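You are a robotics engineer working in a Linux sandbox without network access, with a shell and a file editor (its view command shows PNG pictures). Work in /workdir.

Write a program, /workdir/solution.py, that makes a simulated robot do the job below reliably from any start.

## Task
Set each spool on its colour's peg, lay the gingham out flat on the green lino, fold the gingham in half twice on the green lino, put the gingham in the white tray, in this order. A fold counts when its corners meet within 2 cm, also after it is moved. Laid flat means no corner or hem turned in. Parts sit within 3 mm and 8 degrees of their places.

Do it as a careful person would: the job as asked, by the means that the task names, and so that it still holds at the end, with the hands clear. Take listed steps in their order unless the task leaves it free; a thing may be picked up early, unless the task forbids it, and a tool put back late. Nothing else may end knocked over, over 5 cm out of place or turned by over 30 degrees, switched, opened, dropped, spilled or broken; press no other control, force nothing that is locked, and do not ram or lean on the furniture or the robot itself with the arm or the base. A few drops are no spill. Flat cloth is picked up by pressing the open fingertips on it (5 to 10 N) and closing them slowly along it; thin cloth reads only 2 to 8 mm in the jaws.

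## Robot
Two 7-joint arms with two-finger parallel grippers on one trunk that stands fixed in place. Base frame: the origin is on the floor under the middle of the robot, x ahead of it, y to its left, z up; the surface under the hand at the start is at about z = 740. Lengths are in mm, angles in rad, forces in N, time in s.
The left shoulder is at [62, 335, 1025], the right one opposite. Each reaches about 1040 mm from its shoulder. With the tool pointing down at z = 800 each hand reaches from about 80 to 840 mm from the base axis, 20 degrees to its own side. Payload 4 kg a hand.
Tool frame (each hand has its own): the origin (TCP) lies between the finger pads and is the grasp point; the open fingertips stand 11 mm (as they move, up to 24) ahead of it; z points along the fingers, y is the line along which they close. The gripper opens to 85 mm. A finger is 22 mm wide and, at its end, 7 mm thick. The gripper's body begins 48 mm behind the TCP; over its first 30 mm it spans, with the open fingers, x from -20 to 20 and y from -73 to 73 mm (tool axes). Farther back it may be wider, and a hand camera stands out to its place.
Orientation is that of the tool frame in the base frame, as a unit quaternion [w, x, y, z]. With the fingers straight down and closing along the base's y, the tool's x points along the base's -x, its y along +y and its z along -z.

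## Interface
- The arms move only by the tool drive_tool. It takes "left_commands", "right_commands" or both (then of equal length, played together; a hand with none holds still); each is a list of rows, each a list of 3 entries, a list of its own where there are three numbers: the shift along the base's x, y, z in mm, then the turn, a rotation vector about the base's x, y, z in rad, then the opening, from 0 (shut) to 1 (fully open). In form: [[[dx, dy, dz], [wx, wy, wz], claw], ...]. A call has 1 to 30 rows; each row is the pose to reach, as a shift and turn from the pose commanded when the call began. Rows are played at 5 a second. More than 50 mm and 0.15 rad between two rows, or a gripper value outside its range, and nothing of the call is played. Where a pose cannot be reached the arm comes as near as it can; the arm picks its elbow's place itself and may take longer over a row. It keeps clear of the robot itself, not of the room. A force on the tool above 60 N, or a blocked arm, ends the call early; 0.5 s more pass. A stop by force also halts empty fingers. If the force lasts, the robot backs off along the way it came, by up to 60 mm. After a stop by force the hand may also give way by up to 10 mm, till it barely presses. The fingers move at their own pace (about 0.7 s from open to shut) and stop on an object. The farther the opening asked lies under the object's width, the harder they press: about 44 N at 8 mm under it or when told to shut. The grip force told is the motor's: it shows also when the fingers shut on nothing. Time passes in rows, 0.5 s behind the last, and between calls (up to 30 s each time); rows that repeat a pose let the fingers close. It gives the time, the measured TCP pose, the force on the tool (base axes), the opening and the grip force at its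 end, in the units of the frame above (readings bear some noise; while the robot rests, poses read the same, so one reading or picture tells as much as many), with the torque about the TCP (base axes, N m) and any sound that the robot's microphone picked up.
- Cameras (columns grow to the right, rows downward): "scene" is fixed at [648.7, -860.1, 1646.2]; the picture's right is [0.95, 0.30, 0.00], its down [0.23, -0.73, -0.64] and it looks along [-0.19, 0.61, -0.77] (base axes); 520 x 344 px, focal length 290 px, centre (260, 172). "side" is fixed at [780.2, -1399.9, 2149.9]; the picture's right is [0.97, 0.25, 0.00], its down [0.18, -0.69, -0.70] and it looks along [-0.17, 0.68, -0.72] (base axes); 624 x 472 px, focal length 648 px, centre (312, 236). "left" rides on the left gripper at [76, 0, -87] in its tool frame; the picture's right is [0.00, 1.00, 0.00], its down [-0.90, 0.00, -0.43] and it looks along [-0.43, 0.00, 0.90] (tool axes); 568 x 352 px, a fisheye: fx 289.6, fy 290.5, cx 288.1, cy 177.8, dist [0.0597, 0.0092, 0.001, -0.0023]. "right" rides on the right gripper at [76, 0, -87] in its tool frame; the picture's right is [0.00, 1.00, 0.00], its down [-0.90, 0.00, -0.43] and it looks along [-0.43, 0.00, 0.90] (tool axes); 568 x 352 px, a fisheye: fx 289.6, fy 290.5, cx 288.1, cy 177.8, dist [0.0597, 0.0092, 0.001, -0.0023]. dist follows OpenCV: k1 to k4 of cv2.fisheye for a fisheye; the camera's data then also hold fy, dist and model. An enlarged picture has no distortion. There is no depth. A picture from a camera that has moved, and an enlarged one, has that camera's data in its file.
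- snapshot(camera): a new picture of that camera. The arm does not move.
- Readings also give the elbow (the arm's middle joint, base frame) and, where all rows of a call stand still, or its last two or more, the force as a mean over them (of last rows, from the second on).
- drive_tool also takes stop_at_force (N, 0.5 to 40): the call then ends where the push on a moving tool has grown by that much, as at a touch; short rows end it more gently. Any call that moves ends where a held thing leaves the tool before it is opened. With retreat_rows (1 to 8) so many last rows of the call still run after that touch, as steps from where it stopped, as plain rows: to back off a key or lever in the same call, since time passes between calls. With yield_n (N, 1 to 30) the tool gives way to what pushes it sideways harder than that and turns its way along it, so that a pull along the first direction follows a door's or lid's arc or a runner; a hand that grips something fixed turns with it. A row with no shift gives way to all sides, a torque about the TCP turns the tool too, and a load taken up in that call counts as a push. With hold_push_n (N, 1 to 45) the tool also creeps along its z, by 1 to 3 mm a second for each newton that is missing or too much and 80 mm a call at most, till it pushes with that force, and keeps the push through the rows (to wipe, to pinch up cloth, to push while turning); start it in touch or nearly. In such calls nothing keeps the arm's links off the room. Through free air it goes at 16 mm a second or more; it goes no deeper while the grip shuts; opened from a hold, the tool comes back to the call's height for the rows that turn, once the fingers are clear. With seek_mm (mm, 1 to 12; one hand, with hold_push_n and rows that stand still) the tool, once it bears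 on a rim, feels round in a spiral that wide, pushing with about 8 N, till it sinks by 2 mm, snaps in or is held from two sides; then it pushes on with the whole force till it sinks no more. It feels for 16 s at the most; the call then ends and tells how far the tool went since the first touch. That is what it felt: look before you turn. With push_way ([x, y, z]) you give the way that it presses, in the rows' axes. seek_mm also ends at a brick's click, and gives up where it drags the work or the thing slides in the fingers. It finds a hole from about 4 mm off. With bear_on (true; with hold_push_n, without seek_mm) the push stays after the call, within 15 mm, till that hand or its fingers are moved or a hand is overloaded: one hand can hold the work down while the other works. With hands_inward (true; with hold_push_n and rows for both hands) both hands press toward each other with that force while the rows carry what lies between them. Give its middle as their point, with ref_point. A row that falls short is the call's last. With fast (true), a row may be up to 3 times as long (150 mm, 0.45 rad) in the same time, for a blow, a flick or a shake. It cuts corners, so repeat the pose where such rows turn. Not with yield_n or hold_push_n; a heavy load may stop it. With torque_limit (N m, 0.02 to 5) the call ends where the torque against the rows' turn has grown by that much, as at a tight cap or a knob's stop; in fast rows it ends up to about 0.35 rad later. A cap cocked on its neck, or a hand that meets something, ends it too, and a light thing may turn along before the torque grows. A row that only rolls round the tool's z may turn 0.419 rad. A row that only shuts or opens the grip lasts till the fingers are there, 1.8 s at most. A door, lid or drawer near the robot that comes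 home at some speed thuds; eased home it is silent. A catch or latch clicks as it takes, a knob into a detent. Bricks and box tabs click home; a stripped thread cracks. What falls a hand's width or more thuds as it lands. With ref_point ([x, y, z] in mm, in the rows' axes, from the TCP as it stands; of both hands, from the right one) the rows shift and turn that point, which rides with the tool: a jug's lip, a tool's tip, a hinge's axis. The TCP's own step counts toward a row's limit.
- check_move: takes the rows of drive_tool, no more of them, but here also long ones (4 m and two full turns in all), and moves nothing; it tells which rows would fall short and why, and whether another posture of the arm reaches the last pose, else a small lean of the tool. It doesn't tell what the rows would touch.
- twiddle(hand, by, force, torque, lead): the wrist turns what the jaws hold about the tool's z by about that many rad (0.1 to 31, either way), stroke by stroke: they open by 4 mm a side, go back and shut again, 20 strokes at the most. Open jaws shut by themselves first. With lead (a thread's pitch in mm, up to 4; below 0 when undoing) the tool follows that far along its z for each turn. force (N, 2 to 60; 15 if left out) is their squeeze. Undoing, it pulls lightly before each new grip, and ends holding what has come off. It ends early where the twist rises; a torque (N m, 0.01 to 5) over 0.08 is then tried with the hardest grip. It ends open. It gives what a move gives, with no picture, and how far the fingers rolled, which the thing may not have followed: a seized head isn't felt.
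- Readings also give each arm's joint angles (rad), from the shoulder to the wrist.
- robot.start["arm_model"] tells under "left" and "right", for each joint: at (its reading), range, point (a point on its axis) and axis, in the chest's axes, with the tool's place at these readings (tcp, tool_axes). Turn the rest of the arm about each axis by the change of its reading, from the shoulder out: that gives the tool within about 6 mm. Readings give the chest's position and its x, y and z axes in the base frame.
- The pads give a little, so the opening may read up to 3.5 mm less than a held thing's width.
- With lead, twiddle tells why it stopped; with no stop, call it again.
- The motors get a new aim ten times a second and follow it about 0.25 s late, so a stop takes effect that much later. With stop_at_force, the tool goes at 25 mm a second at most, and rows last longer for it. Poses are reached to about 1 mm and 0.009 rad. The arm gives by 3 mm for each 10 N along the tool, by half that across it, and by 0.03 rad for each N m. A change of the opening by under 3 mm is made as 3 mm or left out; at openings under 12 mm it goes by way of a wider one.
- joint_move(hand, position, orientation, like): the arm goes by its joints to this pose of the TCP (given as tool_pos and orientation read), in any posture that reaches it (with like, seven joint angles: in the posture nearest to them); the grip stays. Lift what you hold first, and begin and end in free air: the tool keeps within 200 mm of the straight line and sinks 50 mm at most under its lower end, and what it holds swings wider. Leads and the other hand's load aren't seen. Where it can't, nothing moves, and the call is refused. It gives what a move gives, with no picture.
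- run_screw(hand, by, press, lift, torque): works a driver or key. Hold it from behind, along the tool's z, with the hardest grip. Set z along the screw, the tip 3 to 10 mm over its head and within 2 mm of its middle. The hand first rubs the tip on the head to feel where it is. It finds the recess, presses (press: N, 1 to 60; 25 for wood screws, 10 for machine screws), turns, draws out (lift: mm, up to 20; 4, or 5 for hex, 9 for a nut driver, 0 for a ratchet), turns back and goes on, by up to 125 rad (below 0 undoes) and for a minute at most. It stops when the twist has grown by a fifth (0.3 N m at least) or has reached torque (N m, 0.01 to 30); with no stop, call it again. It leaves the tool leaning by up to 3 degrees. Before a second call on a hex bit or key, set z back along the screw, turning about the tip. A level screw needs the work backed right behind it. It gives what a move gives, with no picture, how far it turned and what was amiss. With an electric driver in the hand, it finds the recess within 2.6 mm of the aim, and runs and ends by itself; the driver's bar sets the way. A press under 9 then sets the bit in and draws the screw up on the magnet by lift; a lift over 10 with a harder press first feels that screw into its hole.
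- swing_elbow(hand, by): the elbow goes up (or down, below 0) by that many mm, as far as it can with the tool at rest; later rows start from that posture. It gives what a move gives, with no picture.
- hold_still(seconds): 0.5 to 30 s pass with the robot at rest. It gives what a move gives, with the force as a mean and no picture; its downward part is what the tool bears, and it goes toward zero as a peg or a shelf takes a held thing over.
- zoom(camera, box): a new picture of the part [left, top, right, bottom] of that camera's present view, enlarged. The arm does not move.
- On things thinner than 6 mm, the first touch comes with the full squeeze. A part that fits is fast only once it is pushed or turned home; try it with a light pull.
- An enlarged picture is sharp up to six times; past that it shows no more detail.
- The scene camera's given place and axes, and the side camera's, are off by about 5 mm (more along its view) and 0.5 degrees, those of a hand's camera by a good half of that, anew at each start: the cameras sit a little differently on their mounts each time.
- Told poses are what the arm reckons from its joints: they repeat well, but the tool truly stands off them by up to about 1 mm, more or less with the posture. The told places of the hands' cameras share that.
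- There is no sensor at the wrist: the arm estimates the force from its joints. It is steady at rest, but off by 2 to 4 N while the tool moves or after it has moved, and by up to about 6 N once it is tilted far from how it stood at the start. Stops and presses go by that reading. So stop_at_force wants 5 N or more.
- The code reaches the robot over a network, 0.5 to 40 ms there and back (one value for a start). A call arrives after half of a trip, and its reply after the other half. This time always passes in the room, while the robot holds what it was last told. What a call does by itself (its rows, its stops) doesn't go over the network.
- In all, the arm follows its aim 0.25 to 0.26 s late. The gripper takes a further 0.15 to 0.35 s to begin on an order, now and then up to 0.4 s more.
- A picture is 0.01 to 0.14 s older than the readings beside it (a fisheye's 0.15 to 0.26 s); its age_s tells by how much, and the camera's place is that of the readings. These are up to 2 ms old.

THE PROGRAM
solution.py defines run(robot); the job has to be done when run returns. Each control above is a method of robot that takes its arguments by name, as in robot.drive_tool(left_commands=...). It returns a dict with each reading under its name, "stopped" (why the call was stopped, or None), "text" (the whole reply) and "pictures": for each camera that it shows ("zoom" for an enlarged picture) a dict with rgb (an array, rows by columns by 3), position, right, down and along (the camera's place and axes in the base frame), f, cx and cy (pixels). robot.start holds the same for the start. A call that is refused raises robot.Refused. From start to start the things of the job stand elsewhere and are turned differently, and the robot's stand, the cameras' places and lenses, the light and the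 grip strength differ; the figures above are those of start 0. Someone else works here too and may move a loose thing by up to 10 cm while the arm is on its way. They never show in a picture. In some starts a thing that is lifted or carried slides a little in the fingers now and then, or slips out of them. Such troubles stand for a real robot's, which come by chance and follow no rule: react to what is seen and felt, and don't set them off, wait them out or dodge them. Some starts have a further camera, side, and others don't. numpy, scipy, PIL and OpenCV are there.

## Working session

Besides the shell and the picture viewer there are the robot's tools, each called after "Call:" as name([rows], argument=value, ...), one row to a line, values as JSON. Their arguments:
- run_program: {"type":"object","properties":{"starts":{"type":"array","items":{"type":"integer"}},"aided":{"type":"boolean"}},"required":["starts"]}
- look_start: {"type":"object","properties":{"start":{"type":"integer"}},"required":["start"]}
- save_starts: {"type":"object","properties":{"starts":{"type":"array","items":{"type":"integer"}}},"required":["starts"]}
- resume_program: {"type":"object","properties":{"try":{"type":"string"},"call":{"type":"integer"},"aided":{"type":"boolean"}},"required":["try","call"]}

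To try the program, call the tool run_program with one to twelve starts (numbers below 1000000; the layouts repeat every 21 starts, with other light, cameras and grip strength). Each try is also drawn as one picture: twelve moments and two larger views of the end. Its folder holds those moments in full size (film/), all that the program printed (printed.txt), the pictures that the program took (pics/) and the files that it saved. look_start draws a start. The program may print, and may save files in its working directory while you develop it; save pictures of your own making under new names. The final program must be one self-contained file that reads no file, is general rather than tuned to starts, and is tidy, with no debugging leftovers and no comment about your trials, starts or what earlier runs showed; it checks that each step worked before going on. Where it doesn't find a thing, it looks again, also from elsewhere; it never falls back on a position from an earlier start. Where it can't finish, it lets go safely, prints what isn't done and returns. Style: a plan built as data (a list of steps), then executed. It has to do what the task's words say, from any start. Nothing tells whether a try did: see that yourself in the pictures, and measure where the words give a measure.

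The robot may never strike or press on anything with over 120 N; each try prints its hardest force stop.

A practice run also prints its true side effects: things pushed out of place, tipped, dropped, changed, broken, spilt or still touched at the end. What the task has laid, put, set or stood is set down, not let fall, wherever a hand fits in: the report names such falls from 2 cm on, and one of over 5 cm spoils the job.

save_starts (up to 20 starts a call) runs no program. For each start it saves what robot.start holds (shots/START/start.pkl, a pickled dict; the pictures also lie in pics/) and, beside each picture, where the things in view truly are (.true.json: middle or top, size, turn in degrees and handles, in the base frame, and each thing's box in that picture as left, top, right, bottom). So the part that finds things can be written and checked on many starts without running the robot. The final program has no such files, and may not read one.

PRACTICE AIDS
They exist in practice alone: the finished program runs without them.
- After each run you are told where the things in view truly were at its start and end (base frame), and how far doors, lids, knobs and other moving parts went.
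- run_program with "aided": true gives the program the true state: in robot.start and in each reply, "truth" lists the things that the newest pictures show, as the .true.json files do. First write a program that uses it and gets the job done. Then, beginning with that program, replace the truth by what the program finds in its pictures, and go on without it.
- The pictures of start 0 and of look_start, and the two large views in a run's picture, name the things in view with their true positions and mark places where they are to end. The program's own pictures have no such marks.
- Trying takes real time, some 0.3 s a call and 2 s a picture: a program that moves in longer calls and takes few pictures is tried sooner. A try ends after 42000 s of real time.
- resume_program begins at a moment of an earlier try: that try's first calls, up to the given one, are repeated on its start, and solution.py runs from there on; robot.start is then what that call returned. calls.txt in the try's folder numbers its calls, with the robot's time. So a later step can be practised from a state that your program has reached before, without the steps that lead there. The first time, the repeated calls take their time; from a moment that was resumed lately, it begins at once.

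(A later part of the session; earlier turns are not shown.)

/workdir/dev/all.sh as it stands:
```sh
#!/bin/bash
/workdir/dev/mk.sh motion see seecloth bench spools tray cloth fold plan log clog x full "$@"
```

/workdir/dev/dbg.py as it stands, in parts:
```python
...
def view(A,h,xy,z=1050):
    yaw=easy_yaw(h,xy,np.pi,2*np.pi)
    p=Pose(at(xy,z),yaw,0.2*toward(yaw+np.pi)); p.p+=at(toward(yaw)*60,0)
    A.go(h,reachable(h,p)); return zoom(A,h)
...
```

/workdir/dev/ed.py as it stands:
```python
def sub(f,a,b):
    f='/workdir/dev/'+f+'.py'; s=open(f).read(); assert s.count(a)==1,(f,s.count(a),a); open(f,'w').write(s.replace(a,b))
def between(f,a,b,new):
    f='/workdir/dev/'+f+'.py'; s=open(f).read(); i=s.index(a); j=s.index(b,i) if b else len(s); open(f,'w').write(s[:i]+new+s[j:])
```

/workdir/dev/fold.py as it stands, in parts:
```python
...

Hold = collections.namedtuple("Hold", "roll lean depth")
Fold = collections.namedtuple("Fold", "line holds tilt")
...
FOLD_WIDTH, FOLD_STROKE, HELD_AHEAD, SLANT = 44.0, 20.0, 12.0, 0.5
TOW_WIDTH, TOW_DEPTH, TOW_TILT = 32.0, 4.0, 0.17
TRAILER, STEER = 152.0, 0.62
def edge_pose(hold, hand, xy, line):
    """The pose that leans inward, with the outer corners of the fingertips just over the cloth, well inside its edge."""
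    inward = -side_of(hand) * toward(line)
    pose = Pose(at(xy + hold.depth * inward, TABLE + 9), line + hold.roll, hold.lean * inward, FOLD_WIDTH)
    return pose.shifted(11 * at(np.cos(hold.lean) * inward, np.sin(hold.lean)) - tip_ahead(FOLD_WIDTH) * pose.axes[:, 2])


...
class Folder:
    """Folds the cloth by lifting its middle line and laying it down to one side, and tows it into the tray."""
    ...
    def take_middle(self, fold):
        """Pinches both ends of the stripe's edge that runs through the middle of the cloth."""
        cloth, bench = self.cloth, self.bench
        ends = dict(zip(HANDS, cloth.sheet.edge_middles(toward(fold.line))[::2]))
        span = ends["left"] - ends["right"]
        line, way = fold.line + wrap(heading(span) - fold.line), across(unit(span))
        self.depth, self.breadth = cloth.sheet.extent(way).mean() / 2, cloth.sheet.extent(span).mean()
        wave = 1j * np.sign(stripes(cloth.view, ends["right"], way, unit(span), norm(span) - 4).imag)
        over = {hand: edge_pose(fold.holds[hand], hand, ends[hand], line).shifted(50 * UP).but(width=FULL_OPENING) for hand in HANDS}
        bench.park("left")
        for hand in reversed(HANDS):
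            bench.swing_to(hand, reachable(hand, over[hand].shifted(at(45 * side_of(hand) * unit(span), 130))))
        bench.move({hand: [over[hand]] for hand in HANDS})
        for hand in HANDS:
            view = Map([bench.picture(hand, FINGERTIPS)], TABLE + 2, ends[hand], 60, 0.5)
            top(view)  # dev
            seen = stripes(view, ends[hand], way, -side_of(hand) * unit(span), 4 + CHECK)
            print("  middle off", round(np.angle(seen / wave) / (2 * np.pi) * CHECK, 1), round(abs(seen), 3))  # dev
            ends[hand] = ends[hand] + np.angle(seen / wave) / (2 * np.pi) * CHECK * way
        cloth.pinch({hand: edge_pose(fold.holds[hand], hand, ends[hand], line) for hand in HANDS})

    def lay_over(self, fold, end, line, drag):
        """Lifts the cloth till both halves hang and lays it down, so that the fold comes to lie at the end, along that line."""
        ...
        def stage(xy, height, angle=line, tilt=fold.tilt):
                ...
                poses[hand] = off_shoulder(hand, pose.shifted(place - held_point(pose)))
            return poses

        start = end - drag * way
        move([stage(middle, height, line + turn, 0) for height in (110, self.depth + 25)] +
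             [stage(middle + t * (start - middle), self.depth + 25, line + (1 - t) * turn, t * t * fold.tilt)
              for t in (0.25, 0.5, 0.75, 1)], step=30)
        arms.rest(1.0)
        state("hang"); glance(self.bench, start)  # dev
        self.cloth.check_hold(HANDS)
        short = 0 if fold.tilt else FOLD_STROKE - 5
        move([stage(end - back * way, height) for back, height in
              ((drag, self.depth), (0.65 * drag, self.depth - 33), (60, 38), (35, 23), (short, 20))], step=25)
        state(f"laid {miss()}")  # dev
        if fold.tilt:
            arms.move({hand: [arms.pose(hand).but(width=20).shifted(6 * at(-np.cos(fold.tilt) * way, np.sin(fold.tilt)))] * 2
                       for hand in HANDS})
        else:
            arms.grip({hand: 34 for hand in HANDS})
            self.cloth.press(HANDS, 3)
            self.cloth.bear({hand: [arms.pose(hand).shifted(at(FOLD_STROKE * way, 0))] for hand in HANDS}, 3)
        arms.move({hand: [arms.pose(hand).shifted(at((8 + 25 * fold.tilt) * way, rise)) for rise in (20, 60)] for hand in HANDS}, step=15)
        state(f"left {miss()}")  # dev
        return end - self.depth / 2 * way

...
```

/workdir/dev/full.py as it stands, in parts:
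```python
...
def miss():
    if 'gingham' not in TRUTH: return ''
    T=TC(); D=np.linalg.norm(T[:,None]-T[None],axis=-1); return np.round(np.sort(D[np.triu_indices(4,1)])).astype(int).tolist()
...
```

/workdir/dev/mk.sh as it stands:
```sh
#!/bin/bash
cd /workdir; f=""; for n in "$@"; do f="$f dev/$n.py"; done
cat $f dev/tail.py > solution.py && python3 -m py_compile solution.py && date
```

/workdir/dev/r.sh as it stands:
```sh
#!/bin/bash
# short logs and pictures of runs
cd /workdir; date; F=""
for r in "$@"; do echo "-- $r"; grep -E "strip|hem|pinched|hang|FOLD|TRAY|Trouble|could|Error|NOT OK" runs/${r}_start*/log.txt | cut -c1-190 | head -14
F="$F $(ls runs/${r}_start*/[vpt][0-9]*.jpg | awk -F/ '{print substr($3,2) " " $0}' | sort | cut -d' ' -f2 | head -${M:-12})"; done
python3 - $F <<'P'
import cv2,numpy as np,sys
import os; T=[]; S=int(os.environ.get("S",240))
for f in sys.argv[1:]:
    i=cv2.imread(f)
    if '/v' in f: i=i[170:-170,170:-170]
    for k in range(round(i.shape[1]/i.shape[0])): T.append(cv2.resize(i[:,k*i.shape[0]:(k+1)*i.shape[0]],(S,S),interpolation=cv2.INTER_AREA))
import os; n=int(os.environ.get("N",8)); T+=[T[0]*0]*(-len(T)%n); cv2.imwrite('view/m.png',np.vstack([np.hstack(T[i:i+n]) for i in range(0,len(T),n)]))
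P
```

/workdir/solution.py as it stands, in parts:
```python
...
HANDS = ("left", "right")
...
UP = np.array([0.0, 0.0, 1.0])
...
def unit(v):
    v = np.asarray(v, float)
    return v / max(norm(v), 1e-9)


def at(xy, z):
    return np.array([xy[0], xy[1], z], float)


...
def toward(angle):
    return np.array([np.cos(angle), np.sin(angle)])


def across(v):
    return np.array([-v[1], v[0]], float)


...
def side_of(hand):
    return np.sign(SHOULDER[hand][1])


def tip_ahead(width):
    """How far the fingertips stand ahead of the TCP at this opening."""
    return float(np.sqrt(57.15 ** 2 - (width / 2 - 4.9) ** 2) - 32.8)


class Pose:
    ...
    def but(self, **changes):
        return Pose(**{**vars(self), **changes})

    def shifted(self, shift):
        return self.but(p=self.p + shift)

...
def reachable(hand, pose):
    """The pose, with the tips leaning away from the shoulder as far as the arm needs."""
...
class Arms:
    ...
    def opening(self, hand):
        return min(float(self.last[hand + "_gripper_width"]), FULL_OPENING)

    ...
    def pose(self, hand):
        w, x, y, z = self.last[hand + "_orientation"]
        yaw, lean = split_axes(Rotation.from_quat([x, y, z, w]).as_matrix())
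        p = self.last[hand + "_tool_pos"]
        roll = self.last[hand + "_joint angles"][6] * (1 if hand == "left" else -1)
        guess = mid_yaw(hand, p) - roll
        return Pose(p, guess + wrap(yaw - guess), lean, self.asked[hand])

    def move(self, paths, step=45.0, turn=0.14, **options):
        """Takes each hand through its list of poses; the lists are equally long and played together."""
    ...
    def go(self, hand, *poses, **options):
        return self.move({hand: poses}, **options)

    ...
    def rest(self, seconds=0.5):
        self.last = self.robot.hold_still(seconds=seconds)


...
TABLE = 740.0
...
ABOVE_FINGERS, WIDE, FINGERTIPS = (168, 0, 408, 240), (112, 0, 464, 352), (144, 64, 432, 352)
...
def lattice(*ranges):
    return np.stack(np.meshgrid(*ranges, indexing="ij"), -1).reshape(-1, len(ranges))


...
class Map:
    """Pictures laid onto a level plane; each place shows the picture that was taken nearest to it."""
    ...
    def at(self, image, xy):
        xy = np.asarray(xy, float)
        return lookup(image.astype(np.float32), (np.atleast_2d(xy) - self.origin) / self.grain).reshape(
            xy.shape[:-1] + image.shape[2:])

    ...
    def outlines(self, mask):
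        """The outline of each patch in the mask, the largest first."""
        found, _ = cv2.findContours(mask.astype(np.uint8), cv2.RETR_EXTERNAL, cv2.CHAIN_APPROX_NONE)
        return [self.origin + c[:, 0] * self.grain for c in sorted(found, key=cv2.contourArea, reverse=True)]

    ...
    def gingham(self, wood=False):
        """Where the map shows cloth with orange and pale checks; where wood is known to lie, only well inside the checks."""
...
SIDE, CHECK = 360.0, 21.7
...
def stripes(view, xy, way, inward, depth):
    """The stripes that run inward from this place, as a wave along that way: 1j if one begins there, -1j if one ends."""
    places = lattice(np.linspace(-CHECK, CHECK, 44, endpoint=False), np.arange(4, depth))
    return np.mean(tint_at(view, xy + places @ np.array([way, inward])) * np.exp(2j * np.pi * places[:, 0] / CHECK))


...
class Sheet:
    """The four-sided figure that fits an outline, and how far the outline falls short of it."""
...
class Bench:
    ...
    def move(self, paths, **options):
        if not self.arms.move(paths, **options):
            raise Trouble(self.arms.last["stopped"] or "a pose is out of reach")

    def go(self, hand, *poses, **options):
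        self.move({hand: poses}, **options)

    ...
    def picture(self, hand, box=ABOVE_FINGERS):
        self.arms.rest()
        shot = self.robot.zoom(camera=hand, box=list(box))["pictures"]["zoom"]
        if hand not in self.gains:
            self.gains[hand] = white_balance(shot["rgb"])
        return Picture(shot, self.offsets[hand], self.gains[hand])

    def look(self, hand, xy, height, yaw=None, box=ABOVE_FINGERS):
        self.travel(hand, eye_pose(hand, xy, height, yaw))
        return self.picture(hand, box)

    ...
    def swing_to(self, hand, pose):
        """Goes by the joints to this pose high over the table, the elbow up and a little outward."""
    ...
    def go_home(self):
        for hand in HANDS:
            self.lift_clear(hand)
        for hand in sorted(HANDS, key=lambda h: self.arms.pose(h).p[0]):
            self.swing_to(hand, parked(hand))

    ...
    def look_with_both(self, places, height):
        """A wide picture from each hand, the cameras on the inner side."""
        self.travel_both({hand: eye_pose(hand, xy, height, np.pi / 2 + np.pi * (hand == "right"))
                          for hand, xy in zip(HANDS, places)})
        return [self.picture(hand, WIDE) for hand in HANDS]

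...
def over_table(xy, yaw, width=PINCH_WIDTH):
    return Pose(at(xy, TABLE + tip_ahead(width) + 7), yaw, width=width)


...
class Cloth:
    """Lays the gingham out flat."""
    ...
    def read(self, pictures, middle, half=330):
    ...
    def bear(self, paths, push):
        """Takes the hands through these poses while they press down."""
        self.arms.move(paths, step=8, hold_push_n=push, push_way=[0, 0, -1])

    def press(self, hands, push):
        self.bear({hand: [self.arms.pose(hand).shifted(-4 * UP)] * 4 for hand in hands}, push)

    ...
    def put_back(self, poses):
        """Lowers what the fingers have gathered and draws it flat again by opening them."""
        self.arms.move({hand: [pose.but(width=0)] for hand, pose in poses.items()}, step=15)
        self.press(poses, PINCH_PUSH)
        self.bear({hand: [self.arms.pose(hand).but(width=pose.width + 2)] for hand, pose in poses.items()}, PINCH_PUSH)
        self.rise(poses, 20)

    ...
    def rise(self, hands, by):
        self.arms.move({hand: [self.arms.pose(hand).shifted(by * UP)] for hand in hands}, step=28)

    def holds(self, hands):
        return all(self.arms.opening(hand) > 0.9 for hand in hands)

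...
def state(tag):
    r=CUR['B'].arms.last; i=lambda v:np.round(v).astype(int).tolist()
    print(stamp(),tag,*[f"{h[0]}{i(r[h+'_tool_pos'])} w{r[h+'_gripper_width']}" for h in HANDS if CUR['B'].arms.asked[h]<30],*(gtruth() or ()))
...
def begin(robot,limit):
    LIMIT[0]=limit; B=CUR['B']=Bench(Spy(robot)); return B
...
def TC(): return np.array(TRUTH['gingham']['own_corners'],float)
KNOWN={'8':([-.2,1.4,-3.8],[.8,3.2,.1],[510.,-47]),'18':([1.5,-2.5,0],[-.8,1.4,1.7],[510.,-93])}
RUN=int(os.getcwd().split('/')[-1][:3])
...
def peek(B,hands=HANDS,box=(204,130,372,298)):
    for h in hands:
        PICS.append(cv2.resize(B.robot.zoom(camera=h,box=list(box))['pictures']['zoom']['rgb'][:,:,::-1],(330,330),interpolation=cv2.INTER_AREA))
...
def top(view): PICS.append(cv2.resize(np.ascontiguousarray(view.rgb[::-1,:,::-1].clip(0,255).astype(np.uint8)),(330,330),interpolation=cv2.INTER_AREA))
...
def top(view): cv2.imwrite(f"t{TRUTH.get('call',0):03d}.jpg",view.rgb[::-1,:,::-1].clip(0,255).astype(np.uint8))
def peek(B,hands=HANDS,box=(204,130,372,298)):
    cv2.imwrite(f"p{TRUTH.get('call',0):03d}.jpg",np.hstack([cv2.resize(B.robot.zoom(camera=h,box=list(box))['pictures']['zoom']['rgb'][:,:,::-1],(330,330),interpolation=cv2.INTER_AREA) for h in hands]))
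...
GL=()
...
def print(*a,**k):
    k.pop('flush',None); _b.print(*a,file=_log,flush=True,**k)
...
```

View /workdir/view/m.png

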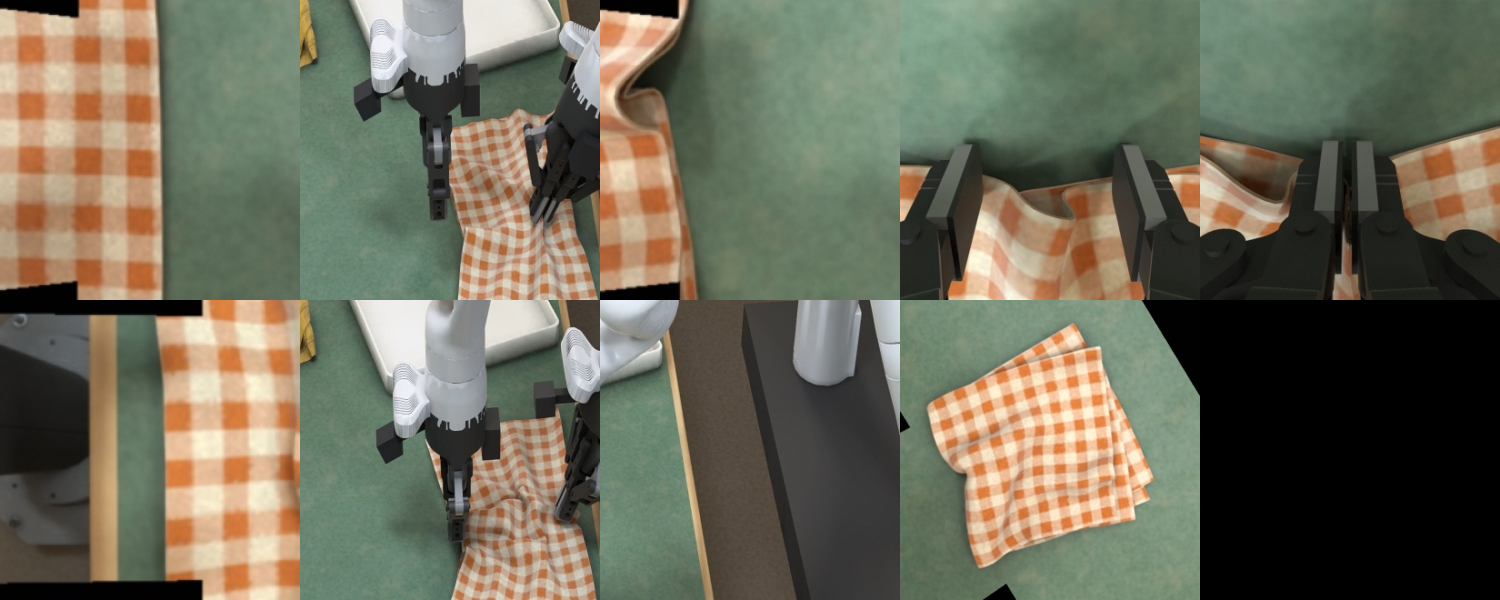

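```bash
cd /workdir
cat > dev/e64.py <<'E'
def edge_at(view, xy, inward):
    places = np.arange(-25, 25, 0.5)
    cloth = view.at(~view.lino, xy + lattice(places, np.arange(-8, 9, 2)) @ np.array([inward, across(inward)]))
    return xy + places[np.flatnonzero(cloth.reshape(len(places), -1).mean(1) < 0.5).max(initial=0)] * inward
def run(robot):
    global GL; GL=('side',)
    B=begin(robot,3000); l,r,p=KNOWN[os.getcwd().split('start')[-1]]; B.offsets={'left':np.array(l),'right':np.array(r)}
    A=B.arms; A.rest(); C=Cloth(B,None,None); h='right'
    Q=np.array([516.,-52.5]); X=toward(0); Y=toward(np.pi/2); wave=-1j
    over=over_table(Q-20*X,np.pi,85).shifted(55*UP)
    B.swing_to(h,reachable(h,over.shifted(130*UP)))
    for w,d,dy,push in VAR[RUN]:
        B.go(h,over); v=Map([B.picture(h,FINGERTIPS)],TABLE+2,Q,70,.5)
        hem=edge_at(v,Q,-X); seen=stripes(v,hem-(d-15)*X,Y,-X,26); site=hem-d*X+(np.angle(seen/wave)/2/np.pi*CHECK+dy)*Y
        T0=TC(); pose=over_table(site,np.pi,w); B.go(h,pose.shifted(15*UP),pose); C.press([h],push)
        C.bear({h:[A.pose(h).but(width=0)]},push); C.rise([h],55); peek(B,[h],(164,70,412,318)); T1=TC()
        print('trial',w,d,dy,push,'hem',hem[0],'site',np.round(site,1),'w',A.opening(h),'in',np.round((T1-T0)[:,1]*[-1,1,1,-1]).astype(int).tolist(),'before',np.round(T0[:,:2]).astype(int).tolist())
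        C.put_back({h:pose})
    B.go(h,over); top(Map([B.look('right',(420,-50),400,box=WIDE)],TABLE+3,(420,-50),200,.7))
VAR={149:[(34,50,0,6),(34,58,0,6),(34,42,0,6),(34,66,2,6),(34,35,-2,6),(31,54,0,6),(37,46,0,6),(34,62,-3,6),(34,38,3,6)]}
E
dev/all.sh e64; python3 -c "import ast;ast.parse(open('solution.py').read())"
```

```text
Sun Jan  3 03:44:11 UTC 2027
```

Call:
resume_program(try="106_start8", call=164, aided=true)

```text
start 8: the program ran to its end; ended at 469 s after 114 calls; force stops 0; side effects: none; picture: runs/149_start8/film.png
truly, at the start (base frame, mm): red linen spool middle [493.0, 207.0, 769.0], turned -90.0 degrees; green linen spool middle [641.0, 231.0, 769.0], turned -14.0 degrees; blue linen spool middle [373.0, 207.0, 769.0], turned -90.0 degrees; yellow linen spool middle [433.0, 207.0, 769.0], turned -90.0 degrees; black linen spool middle [553.0, 207.0, 769.0], turned -90.0 degrees; gingham middle [778.0, 235.0, 759.0], its own corners [[781.0, 200.0, 742.0], [794.0, 108.0, 756.0], [798.0, 100.0, 763.0], [672.0, 289.0, 741.0]], 27% lying open; green lino top [590.0, -85.0, 740.0], turned -90.0 degrees; fabric tray top [476.0, -430.0, 744.0], turned -73.0 degrees; thread stand middle [493.0, 295.0, 772.0], turned -90.0 degrees; thread board middle [493.0, 255.0, 744.0], turned -90.0 degrees; white tray middle [476.0, -430.0, 755.0], turned -73.0 degrees; yellow painting t-shirt middle [766.0, -410.0, 775.0], its own corners (two of the hem, then the upper outer ends) [[847.0, -415.0, 742.0], [771.0, -433.0, 741.0], [750.0, -312.0, 741.0], [827.0, -483.0, 743.0]], the middle of its top edge [674.0, -357.0, 742.0], 17% lying open
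truly, at the end (base frame, mm): red linen spool middle [493.0, 207.0, 769.0], turned -90.0 degrees; green linen spool middle [672.0, 236.0, 754.0], turned -90.0 degrees; blue linen spool middle [373.0, 207.0, 769.0], turned -90.0 degrees; yellow linen spool middle [433.0, 207.0, 769.0], turned -90.0 degrees; black linen spool middle [553.0, 207.0, 769.0], turned -90.0 degrees; gingham middle [468.0, -51.0, 751.0], its own corners [[590.0, -13.0, 749.0], [566.0, -145.0, 741.0], [598.0, -57.0, 741.0], [531.0, 1.0, 743.0]], 32% lying open; green lino top [590.0, -85.0, 740.0], turned -90.0 degrees; fabric tray top [476.0, -430.0, 744.0], turned -73.0 degrees; thread board middle [493.0, 255.0, 744.0], turned -90.0 degrees; thread stand middle [493.0, 295.0, 772.0], turned -90.0 degrees
```

```bash
cd /workdir; S=300 N=5 M=12 dev/r.sh 149 >/dev/null; cut -c1-200 runs/149_start8/log.txt
```

```text
trial 34 50 0 6 hem 516.5 site [466.5 -51.4] w 3.6 in [39, 39, 41, 40] before [[506, 129], [507, -230], [511, -232], [508, 122]]
[21 t364]   NOT OK {'right': (array([461., -43., 822.]), 3.14, array([0., 0.]), array([460., -45., 818.]), 3.14, [0.471, 0.703, -0.23, 1.667, 0.211, 0.787, -0.801])} stopped in row 2 (right hand): the
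trial 34 58 0 6 hem 517.5 site [459.5 -43.7] w 0.0 in [7, 6, 7, 9] before [[535, 117], [539, -197], [543, -198], [536, 108]]
trial 34 42 0 6 hem 522.0 site [480.  -52.1] w 2.8 in [14, 3, 36, 34] before [[533, 127], [541, -193], [545, -193], [532, 116]]
trial 34 66 2 6 hem 530.5 site [464.5 -40.2] w 2.8 in [22, 17, 25, 36] before [[538, 122], [554, -173], [578, -136], [542, 92]]
trial 34 35 -2 6 hem 541.0 site [506.  -52.7] w 8.0 in [62, -10, 26, 69] before [[533, 128], [557, -157], [584, -109], [534, 86]]
trial 31 54 0 6 hem 541.0 site [487.  -60.6] w 6.0 in [49, -7, -2, 43] before [[551, 96], [555, -168], [594, -89], [551, 48]]
trial 37 46 0 6 hem 541.0 site [495.  -60.6] w 6.0 in [47, -5, -9, 43] before [[560, 73], [559, -163], [595, -77], [546, 32]]
trial 34 62 -3 6 hem 541.0 site [479.  -49.5] w 6.0 in [34, 21, 27, 16] before [[570, 50], [559, -170], [599, -87], [548, 5]]
trial 34 38 3 6 hem 541.0 site [503.  -39.2] w 8.0 in [35, 37, 32, 24] before [[578, 19], [557, -166], [596, -82], [532, 24]]
```

View /workdir/view/m.png

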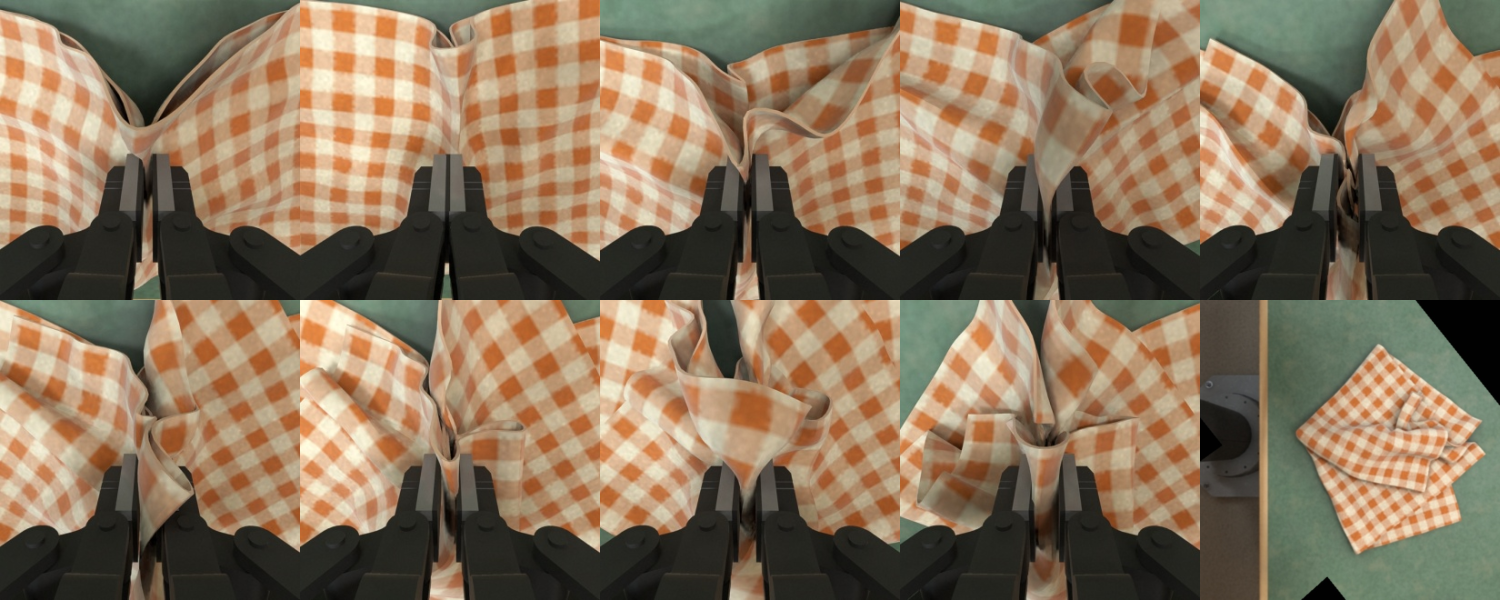

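```bash
cd /workdir
cp dev/fold.py dev/fold_v6.py
cat > /tmp/p.py <<'E'
exec(open('dev/ed.py').read())
between('fold','Hold = coll','TOW_WIDTH, TOW_DEPTH','''Hold = collections.namedtuple("Hold", "roll lean depth width")
Fold = collections.namedtuple("Fold", "line holds tilt")
FIRST_FOLD = Fold(np.pi / 2, {"left": Hold(0.0, 0.0, -1, 44), "right": Hold(np.pi, 0.0, -1, 44)}, 0.0)
SECOND_FOLD = Fold(np.pi, {"left": Hold(0.0, 0.4, 14, 44), "right": Hold(0.0, 0.0, 39, 33)}, 1.1)
FOLD_STROKE, HELD_AHEAD, SLANT, LAST_TILT = 20.0, 12.0, 0.5, 0.7
''')
sub('fold','hold.lean * inward, FOLD_WIDTH)','hold.lean * inward, hold.width)')
sub('fold','tip_ahead(FOLD_WIDTH)','tip_ahead(hold.width)')
sub('fold','''            view = Map([bench.picture(hand, FINGERTIPS)], TABLE + 2, ends[hand], 60, 0.5)
            top(view)  # dev
            seen = stripes(view, ends[hand], way, -side_of(hand) * unit(span), 4 + CHECK)
''','''            inward = -side_of(hand) * unit(span)
            place = ends[hand] + max(fold.holds[hand].depth - 4, 0) * inward
            view = Map([bench.picture(hand, FINGERTIPS)], TABLE + 2, place, 60, 0.5)
            top(view)  # dev
            seen = stripes(view, place, way, inward, 4 + CHECK)
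''')
sub('fold','''            ends[hand] = ends[hand] + np.angle(seen / wave) / (2 * np.pi) * CHECK * way
''','''            ends[hand] = ends[hand] + np.angle(seen / wave) / (2 * np.pi) * CHECK * way
            ends[hand] = ends[hand] + DY.get(hand, 0) * way  # dev
''')
sub('fold','''        move([stage(end - back * way, height) for back, height in
              ((drag, self.depth), (0.65 * drag, self.depth - 33), (60, 38), (35, 23), (short, 20))], step=25)
''','''        tilt = min(fold.tilt, LAST_TILT)
        move([stage(start, self.depth), stage(end - 0.65 * drag * way, self.depth - 33)] +
             [stage(end - back * way, height, tilt=tilt) for back, height in ((60, 38), (35, 23), (short, 20))], step=25)
''')
sub('fold','at(-np.cos(fold.tilt) * way, np.sin(fold.tilt))','at(-np.cos(tilt) * way, np.sin(tilt))')
sub('fold','(8 + 25 * fold.tilt)','(8 + 25 * tilt)')
E
python3 /tmp/p.py; cat dev/ed.py; echo "DY={}" >> dev/full.py
cat > dev/e65.py <<'E'
def run(robot):
    global GL; GL=()
    B=begin(robot,3000); l,r,p=KNOWN[os.getcwd().split('start')[-1]]; B.offsets={'left':np.array(l),'right':np.array(r)}
    A=B.arms; A.rest(); C=Cloth(B,None,None); F=Folder(C,None)
    P=dict(w=33,d=39,dy=0,tilt=1.1,stop=0); P.update(VAR.get(RUN,{})); print(P); DY['right']=P['dy']
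    v=C.view=Map(B.look_with_both([np.array([420.,-47+115*side_of(h)]) for h in HANDS],470),TABLE+2,(420,-47),330)
    C.sheet=Sheet(v.outlines(v.gingham(v.xy[...,0]<305))[0]); print(C.sheet.corners)
    f=Fold(np.pi,{'left':SECOND_FOLD.holds['left'],'right':Hold(0,0,P['d'],P['w'])},P['tilt'])
    F.take_middle(f); peek(B,['right'],(184,100,392,308))
    near=F.lay_over(f,np.array([400.,-120]),np.pi/2+SLANT,320); state(f'FOLD {miss()}')
    B.go_home(); top(Map([B.look('right',near,330,box=WIDE)],TABLE+5,near,150,.5))
VAR={}
E
dev/all.sh e65; python3 -c "import ast;ast.parse(open('solution.py').read())"; sed -n '/def lay_over/,/def check_fold/p' dev/fold.py | head -5
```

```text
def sub(f,a,b):
    f='/workdir/dev/'+f+'.py'; s=open(f).read(); assert s.count(a)==1,(f,s.count(a),a); open(f,'w').write(s.replace(a,b))
def between(f,a,b,new):
    f='/workdir/dev/'+f+'.py'; s=open(f).read(); i=s.index(a); j=s.index(b,i) if b else len(s); open(f,'w').write(s[:i]+new+s[j:])
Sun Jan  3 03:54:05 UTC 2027
    def lay_over(self, fold, end, line, drag):
        """Lifts the cloth till both halves hang and lays it down, so that the fold comes to lie at the end, along that line."""
        arms, move = self.arms, self.cloth.move_abreast
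        left, right = (held_point(arms.pose(hand))[:2] for hand in HANDS)
        middle, gap, turn = (left + right) / 2, norm(left - right) + 1, wrap(heading(left - right) - line)
```

Call:
resume_program(try="106_start8", call=164, aided=true)

```text
start 8: the program ran to its end; ended at 395 s after 32 calls; force stops 0; side effects: none; picture: runs/150_start8/film.png
truly, at the start (base frame, mm): red linen spool middle [493.0, 207.0, 769.0], turned -90.0 degrees; green linen spool middle [641.0, 231.0, 769.0], turned -14.0 degrees; blue linen spool middle [373.0, 207.0, 769.0], turned -90.0 degrees; yellow linen spool middle [433.0, 207.0, 769.0], turned -90.0 degrees; black linen spool middle [553.0, 207.0, 769.0], turned -90.0 degrees; gingham middle [778.0, 235.0, 759.0], its own corners [[781.0, 200.0, 742.0], [794.0, 108.0, 756.0], [798.0, 100.0, 763.0], [672.0, 289.0, 741.0]], 27% lying open; green lino top [590.0, -85.0, 740.0], turned -90.0 degrees; fabric tray top [476.0, -430.0, 744.0], turned -73.0 degrees; thread stand middle [493.0, 295.0, 772.0], turned -90.0 degrees; thread board middle [493.0, 255.0, 744.0], turned -90.0 degrees; white tray middle [476.0, -430.0, 755.0], turned -73.0 degrees; yellow painting t-shirt middle [766.0, -410.0, 775.0], its own corners (two of the hem, then the upper outer ends) [[847.0, -415.0, 742.0], [771.0, -433.0, 741.0], [750.0, -312.0, 741.0], [827.0, -483.0, 743.0]], the middle of its top edge [674.0, -357.0, 742.0], 17% lying open
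truly, at the end (base frame, mm): red linen spool middle [493.0, 207.0, 769.0], turned -90.0 degrees; green linen spool middle [672.0, 236.0, 754.0], turned -90.0 degrees; blue linen spool middle [373.0, 207.0, 769.0], turned -90.0 degrees; yellow linen spool middle [433.0, 207.0, 769.0], turned -90.0 degrees; black linen spool middle [553.0, 207.0, 769.0], turned -90.0 degrees; gingham middle [475.0, -102.0, 744.0], its own corners [[585.0, -139.0, 746.0], [598.0, -148.0, 745.0], [592.0, -155.0, 741.0], [576.0, -139.0, 753.0]], 27% lying open; green lino top [590.0, -85.0, 740.0], turned -90.0 degrees; fabric tray top [476.0, -430.0, 744.0], turned -73.0 degrees; thread stand middle [493.0, 295.0, 772.0], turned -90.0 degrees; white tray middle [476.0, -430.0, 755.0], turned -73.0 degrees; thread board middle [493.0, 255.0, 744.0], turned -90.0 degrees
```

```bash
cd /workdir; S=300 N=5 M=12 dev/r.sh 150 >/dev/null; cut -c1-250 runs/150_start8/log.txt
```

```text
{'w': 33, 'd': 39, 'dy': 0, 'tilt': 1.1, 'stop': 0}
[[ 327.1 -225.4]
 [ 520.  -231.2]
 [ 511.7  130.8]
 [ 322.3  122.6]]
  middle off 0.8 0.144
  middle off 0.7 0.158
[19 t362] pinched l[340, -52, 793] w4.0 r[466, -51, 791] w3.2 [[494, 108, 742], [517, -206, 741], [520, -207, 742], [494, 101, 749]] 0.43
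[22 t369] hang l[641, 86, 947] w3.6 r[701, -25, 948] w3.2 [[747, -38, 786], [730, -62, 775], [725, -65, 775], [758, -26, 800]] 0.07
[23 t374] laid [10, 11, 16, 19, 25, 26] l[361, -66, 768] w4.0 r[423, -177, 772] w3.2 [[584, -139, 746], [597, -148, 744], [591, -156, 741], [575, -140, 753]] 0.26
[25 t377] left [10, 11, 16, 18, 25, 26] l[344, -76, 832] w20.0 r[404, -187, 833] w20.4 [[585, -139, 746], [598, -148, 745], [592, -155, 741], [576, -139, 753]] 0.27
[25 t377] FOLD [10, 11, 16, 18, 25, 26] l[344, -76, 832] w20.0 r[404, -187, 833] w20.4 [[585, -139, 746], [598, -148, 745], [592, -155, 741], [576, -139, 753]] 0.27
[27 t381]   NOT OK {'right': (array([ 404., -187., 1000.]), 2.07, array([0., 0.]), array([ 398., -194.,  988.]), 2.08, [0.415, 0.195, 0.026, 1.838, 0.012, 1.105, -1.452])} None []
```

View /workdir/view/m.png

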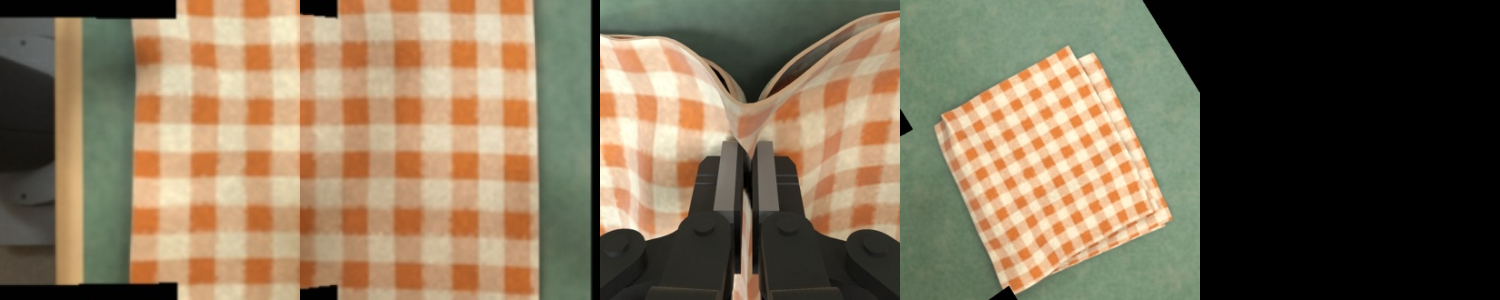

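```bash
cd /workdir; cat >> dev/full.py <<'E'
def uv(way):
    T=TC()[:,:2]; T=T-T.mean(0); return 'u',np.round(T@-way).astype(int).tolist(),'v',np.round(T@across(-way)*-1).astype(int).tolist()
E
sed -i 's/state(f"laid {miss()}")  # dev/state(f"laid {miss()} {uv(way)}")  # dev/; s/state("hang"); glance(self.bench, start)  # dev/state(f"hang {uv(way)}"); glance(self.bench, start)  # dev/' dev/fold.py
sed -i 's/^VAR={}/VAR={151:dict(d=22,tilt=.85),152:dict(d=15,tilt=.85,w=32),153:dict(d=28,tilt=.85,w=32,dy=2)}/' dev/e65.py; dev/all.sh e65; python3 -c "import ast;ast.parse(open('solution.py').read())"
```

```text
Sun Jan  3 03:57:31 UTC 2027
```

Call:
resume_program(try="106_start8", call=164, aided=true)

```text
start 8: the program ran to its end; ended at 393 s after 32 calls; force stops 0; side effects: none; picture: runs/151_start8/film.png
truly, at the start (base frame, mm): red linen spool middle [493.0, 207.0, 769.0], turned -90.0 degrees; green linen spool middle [641.0, 231.0, 769.0], turned -14.0 degrees; blue linen spool middle [373.0, 207.0, 769.0], turned -90.0 degrees; yellow linen spool middle [433.0, 207.0, 769.0], turned -90.0 degrees; black linen spool middle [553.0, 207.0, 769.0], turned -90.0 degrees; gingham middle [778.0, 235.0, 759.0], its own corners [[781.0, 200.0, 742.0], [794.0, 108.0, 756.0], [798.0, 100.0, 763.0], [672.0, 289.0, 741.0]], 27% lying open; green lino top [590.0, -85.0, 740.0], turned -90.0 degrees; fabric tray top [476.0, -430.0, 744.0], turned -73.0 degrees; thread stand middle [493.0, 295.0, 772.0], turned -90.0 degrees; thread board middle [493.0, 255.0, 744.0], turned -90.0 degrees; white tray middle [476.0, -430.0, 755.0], turned -73.0 degrees; yellow painting t-shirt middle [766.0, -410.0, 775.0], its own corners (two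 of the hem, then the upper outer ends) [[847.0, -415.0, 742.0], [771.0, -433.0, 741.0], [750.0, -312.0, 741.0], [827.0, -483.0, 743.0]], the middle of its top edge [674.0, -357.0, 742.0], 17% lying open
truly, at the end (base frame, mm): red linen spool middle [493.0, 207.0, 769.0], turned -90.0 degrees; green linen spool middle [672.0, 236.0, 754.0], turned -90.0 degrees; blue linen spool middle [373.0, 207.0, 769.0], turned -90.0 degrees; yellow linen spool middle [433.0, 207.0, 769.0], turned -90.0 degrees; black linen spool middle [553.0, 207.0, 769.0], turned -90.0 degrees; gingham middle [480.0, -93.0, 744.0], its own corners [[599.0, -135.0, 745.0], [594.0, -134.0, 743.0], [590.0, -143.0, 741.0], [591.0, -130.0, 752.0]], 27% lying open; green lino top [590.0, -85.0, 740.0], turned -90.0 degrees; fabric tray top [476.0, -430.0, 744.0], turned -73.0 degrees; thread stand middle [493.0, 295.0, 772.0], turned -90.0 degrees; white tray middle [476.0, -430.0, 755.0], turned -73.0 degrees; thread board middle [493.0, 255.0, 744.0], turned -90.0 degrees
```

Call:
resume_program(try="106_start8", call=164, aided=true)

```text
start 8: the program ran to its end; ended at 391 s after 32 calls; force stops 0; side effects: none; picture: runs/152_start8/film.png
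truly, at the start (base frame, mm): red linen spool middle [493.0, 207.0, 769.0], turned -90.0 degrees; green linen spool middle [641.0, 231.0, 769.0], turned -14.0 degrees; blue linen spool middle [373.0, 207.0, 769.0], turned -90.0 degrees; yellow linen spool middle [433.0, 207.0, 769.0], turned -90.0 degrees; black linen spool middle [553.0, 207.0, 769.0], turned -90.0 degrees; gingham middle [778.0, 235.0, 759.0], its own corners [[781.0, 200.0, 742.0], [794.0, 108.0, 756.0], [798.0, 100.0, 763.0], [672.0, 289.0, 741.0]], 27% lying open; green lino top [590.0, -85.0, 740.0], turned -90.0 degrees; fabric tray top [476.0, -430.0, 744.0], turned -73.0 degrees; thread stand middle [493.0, 295.0, 772.0], turned -90.0 degrees; thread board middle [493.0, 255.0, 744.0], turned -90.0 degrees; white tray middle [476.0, -430.0, 755.0], turned -73.0 degrees; yellow painting t-shirt middle [766.0, -410.0, 775.0], its own corners (two of the hem, then the upper outer ends) [[847.0, -415.0, 742.0], [771.0, -433.0, 741.0], [750.0, -312.0, 741.0], [827.0, -483.0, 743.0]], the middle of its top edge [674.0, -357.0, 742.0], 17% lying open
truly, at the end (base frame, mm): red linen spool middle [493.0, 207.0, 769.0], turned -90.0 degrees; green linen spool middle [672.0, 236.0, 754.0], turned -90.0 degrees; blue linen spool middle [373.0, 207.0, 769.0], turned -90.0 degrees; yellow linen spool middle [433.0, 207.0, 769.0], turned -90.0 degrees; black linen spool middle [553.0, 207.0, 769.0], turned -90.0 degrees; gingham middle [476.0, -58.0, 748.0], its own corners [[585.0, 21.0, 754.0], [520.0, -38.0, 741.0], [590.0, -132.0, 741.0], [585.0, -122.0, 748.0]], 30% lying open; green lino top [590.0, -85.0, 740.0], turned -90.0 degrees; fabric tray top [476.0, -430.0, 744.0], turned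 -73.0 degrees; thread stand middle [493.0, 295.0, 772.0], turned -90.0 degrees; white tray middle [476.0, -430.0, 755.0], turned -73.0 degrees; thread board middle [493.0, 255.0, 744.0], turned -90.0 degrees
```

Call:
resume_program(try="106_start8", call=164, aided=true)

```text
start 8: the program ran to its end; ended at 389 s after 32 calls; force stops 0; side effects: none; picture: runs/153_start8/film.png
truly, at the start (base frame, mm): red linen spool middle [493.0, 207.0, 769.0], turned -90.0 degrees; green linen spool middle [641.0, 231.0, 769.0], turned -14.0 degrees; blue linen spool middle [373.0, 207.0, 769.0], turned -90.0 degrees; yellow linen spool middle [433.0, 207.0, 769.0], turned -90.0 degrees; black linen spool middle [553.0, 207.0, 769.0], turned -90.0 degrees; gingham middle [778.0, 235.0, 759.0], its own corners [[781.0, 200.0, 742.0], [794.0, 108.0, 756.0], [798.0, 100.0, 763.0], [672.0, 289.0, 741.0]], 27% lying open; green lino top [590.0, -85.0, 740.0], turned -90.0 degrees; fabric tray top [476.0, -430.0, 744.0], turned -73.0 degrees; thread stand middle [493.0, 295.0, 772.0], turned -90.0 degrees; thread board middle [493.0, 255.0, 744.0], turned -90.0 degrees; white tray middle [476.0, -430.0, 755.0], turned -73.0 degrees; yellow painting t-shirt middle [766.0, -410.0, 775.0], its own corners (two of the hem, then the upper outer ends) [[847.0, -415.0, 742.0], [771.0, -433.0, 741.0], [750.0, -312.0, 741.0], [827.0, -483.0, 743.0]], the middle of its top edge [674.0, -357.0, 742.0], 17% lying open
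truly, at the end (base frame, mm): red linen spool middle [493.0, 207.0, 769.0], turned -90.0 degrees; green linen spool middle [672.0, 236.0, 754.0], turned -90.0 degrees; blue linen spool middle [373.0, 207.0, 769.0], turned -90.0 degrees; yellow linen spool middle [433.0, 207.0, 769.0], turned -90.0 degrees; black linen spool middle [553.0, 207.0, 769.0], turned -90.0 degrees; gingham middle [480.0, -67.0, 749.0], its own corners [[542.0, 28.0, 760.0], [527.0, -51.0, 741.0], [594.0, -140.0, 741.0], [589.0, -131.0, 748.0]], 29% lying open; green lino top [590.0, -85.0, 740.0], turned -90.0 degrees; fabric tray top [476.0, -430.0, 744.0], turned -73.0 degrees; thread stand middle [493.0, 295.0, 772.0], turned -90.0 degrees; white tray middle [476.0, -430.0, 755.0], turned -73.0 degrees; thread board middle [493.0, 255.0, 744.0], turned -90.0 degrees
```

```bash
cd /workdir; S=270 N=6 M=12 dev/r.sh 151 152 153 >/dev/null; for r in 151 152 153; do grep -E "^\{|pinched|hang|laid|FOLD|Err|Troub" runs/${r}_start8/log.txt | cut -c1-250; done
```

```text
{'w': 33, 'd': 22, 'dy': 0, 'tilt': 0.85, 'stop': 0}
[19 t362] pinched l[341, -52, 793] w3.2 r[483, -52, 792] w3.2 [[510, 109, 741], [513, -209, 741], [517, -210, 742], [511, 102, 749]] 0.45
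[22 t368] hang ('u', [14, -7, -23, 16], 'v', [2, 2, 4, -8]) l[638, 94, 950] w3.2 r[706, -31, 950] w3.2 [[754, -38, 772], [735, -48, 770], [722, -57, 771], [751, -28, 782]] 0.07
[23 t373] laid [6, 9, 10, 11, 13, 16] ('u', [6, 0, -6, 0], 'v', [2, -1, 5, -5]) l[358, -58, 768] w3.2 r[427, -185, 772] w3.6 [[599, -135, 745], [593, -135, 743], [590, -143, 741], [591, -131, 752]] 0.26
[25 t376] FOLD [5, 10, 10, 12, 13, 17] l[340, -68, 832] w20.4 r[408, -195, 834] w19.6 [[599, -135, 745], [594, -134, 743], [590, -143, 741], [591, -130, 752]] 0.27
{'w': 32, 'd': 15, 'dy': 0, 'tilt': 0.85, 'stop': 0}
[19 t359] pinched l[340, -52, 794] w3.2 r[490, -52, 792] w2.0 [[502, 119, 742], [503, -221, 741], [514, -210, 741], [507, 104, 748]] 0.46
[22 t365] hang ('u', [32, -54, -12, 35], 'v', [-80, -46, 67, 60]) l[637, 97, 950] w3.2 r[709, -34, 949] w2.0 [[687, 98, 741], [628, 27, 741], [719, -52, 770], [757, -24, 783]] 0.11
[23 t370] laid [13, 90, 106, 116, 143, 154] ('u', [56, -30, -13, -13], 'v', [-71, -49, 66, 55]) l[356, -55, 769] w3.2 r[427, -188, 770] w2.0 [[585, 21, 755], [520, -39, 741], [590, -132, 741], [585, -122, 748]] 0.3
[25 t373] FOLD [13, 89, 106, 117, 143, 154] l[338, -65, 832] w20.4 r[410, -198, 834] w20.0 [[585, 21, 754], [520, -38, 741], [590, -132, 741], [585, -122, 748]] 0.3
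{'w': 32, 'd': 28, 'dy': 2, 'tilt': 0.85, 'stop': 0}
[19 t358] pinched l[341, -52, 793] w3.2 r[477, -54, 791] w2.0 [[493, 122, 741], [500, -225, 741], [510, -214, 741], [500, 103, 748]] 0.46
[22 t364] hang ('u', [23, -55, -4, 36], 'v', [-94, -36, 70, 60]) l[639, 91, 949] w3.2 r[705, -29, 950] w2.0 [[678, 107, 741], [637, 18, 741], [733, -50, 769], [763, -22, 781]] 0.1
[23 t368] laid [12, 83, 101, 111, 166, 177] ('u', [30, -21, -5, -5], 'v', [-99, -37, 73, 63]) l[359, -61, 769] w3.2 r[425, -182, 770] w2.0 [[542, 28, 760], [527, -51, 741], [594, -140, 741], [589, -131, 748]] 0.28
[25 t372] FOLD [12, 83, 101, 111, 166, 177] l[342, -71, 833] w20.0 r[406, -192, 834] w20.0 [[542, 28, 760], [527, -51, 741], [594, -140, 741], [589, -131, 748]] 0.29
```

```bash
cd /workdir
python3 - <<'E'
s=open('/workdir/dev/e64.py').read()
s=s.replace("C.bear({h:[A.pose(h).but(width=0)]},push); C.rise([h],55); peek(B,[h],(164,70,412,318)); T1=TC()","C.bear({h:[A.pose(h).but(width=0)]},push); w0=A.opening(h); C.rise([h],14); peek(B,[h],(184,100,392,308)); T1=TC()")
s=s.replace("'w',A.opening(h)","'w',w0,A.opening(h)")
s=s[:s.index('VAR=')]+"VAR={154:[(33,26,0,12),(33,39,0,12),(33,39,2,12),(33,30,-2,12),(33,35,0,12),(33,26,0,6),(33,39,0,6),(33,33,0,6),(33,43,0,18)]}\n"
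open('/workdir/dev/e64.py','w').write(s)
E
dev/all.sh e64; python3 -c "import ast;ast.parse(open('solution.py').read())"
```

```text
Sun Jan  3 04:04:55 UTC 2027
```

Call:
resume_program(try="106_start8", call=164, aided=true)

```text
start 8: the program ran to its end; ended at 466 s after 114 calls; force stops 0; side effects: none; picture: runs/154_start8/film.png
truly, at the start (base frame, mm): red linen spool middle [493.0, 207.0, 769.0], turned -90.0 degrees; green linen spool middle [641.0, 231.0, 769.0], turned -14.0 degrees; blue linen spool middle [373.0, 207.0, 769.0], turned -90.0 degrees; yellow linen spool middle [433.0, 207.0, 769.0], turned -90.0 degrees; black linen spool middle [553.0, 207.0, 769.0], turned -90.0 degrees; gingham middle [778.0, 235.0, 759.0], its own corners [[781.0, 200.0, 742.0], [794.0, 108.0, 756.0], [798.0, 100.0, 763.0], [672.0, 289.0, 741.0]], 27% lying open; green lino top [590.0, -85.0, 740.0], turned -90.0 degrees; fabric tray top [476.0, -430.0, 744.0], turned -73.0 degrees; thread stand middle [493.0, 295.0, 772.0], turned -90.0 degrees; thread board middle [493.0, 255.0, 744.0], turned -90.0 degrees; white tray middle [476.0, -430.0, 755.0], turned -73.0 degrees; yellow painting t-shirt middle [766.0, -410.0, 775.0], its own corners (two of the hem, then the upper outer ends) [[847.0, -415.0, 742.0], [771.0, -433.0, 741.0], [750.0, -312.0, 741.0], [827.0, -483.0, 743.0]], the middle of its top edge [674.0, -357.0, 742.0], 17% lying open
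truly, at the end (base frame, mm): red linen spool middle [493.0, 207.0, 769.0], turned -90.0 degrees; green linen spool middle [672.0, 236.0, 754.0], turned -90.0 degrees; blue linen spool middle [373.0, 207.0, 769.0], turned -90.0 degrees; yellow linen spool middle [433.0, 207.0, 769.0], turned -90.0 degrees; black linen spool middle [553.0, 207.0, 769.0], turned -90.0 degrees; gingham middle [456.0, -38.0, 744.0], its own corners [[526.0, 138.0, 741.0], [549.0, -205.0, 741.0], [588.0, -138.0, 741.0], [553.0, 102.0, 746.0]], 49% lying open; green lino top [590.0, -85.0, 740.0], turned -90.0 degrees; fabric tray top [476.0, -430.0, 744.0], turned -73.0 degrees; thread board middle [493.0, 255.0, 744.0], turned -90.0 degrees; thread stand middle [493.0, 295.0, 772.0], turned -90.0 degrees
```

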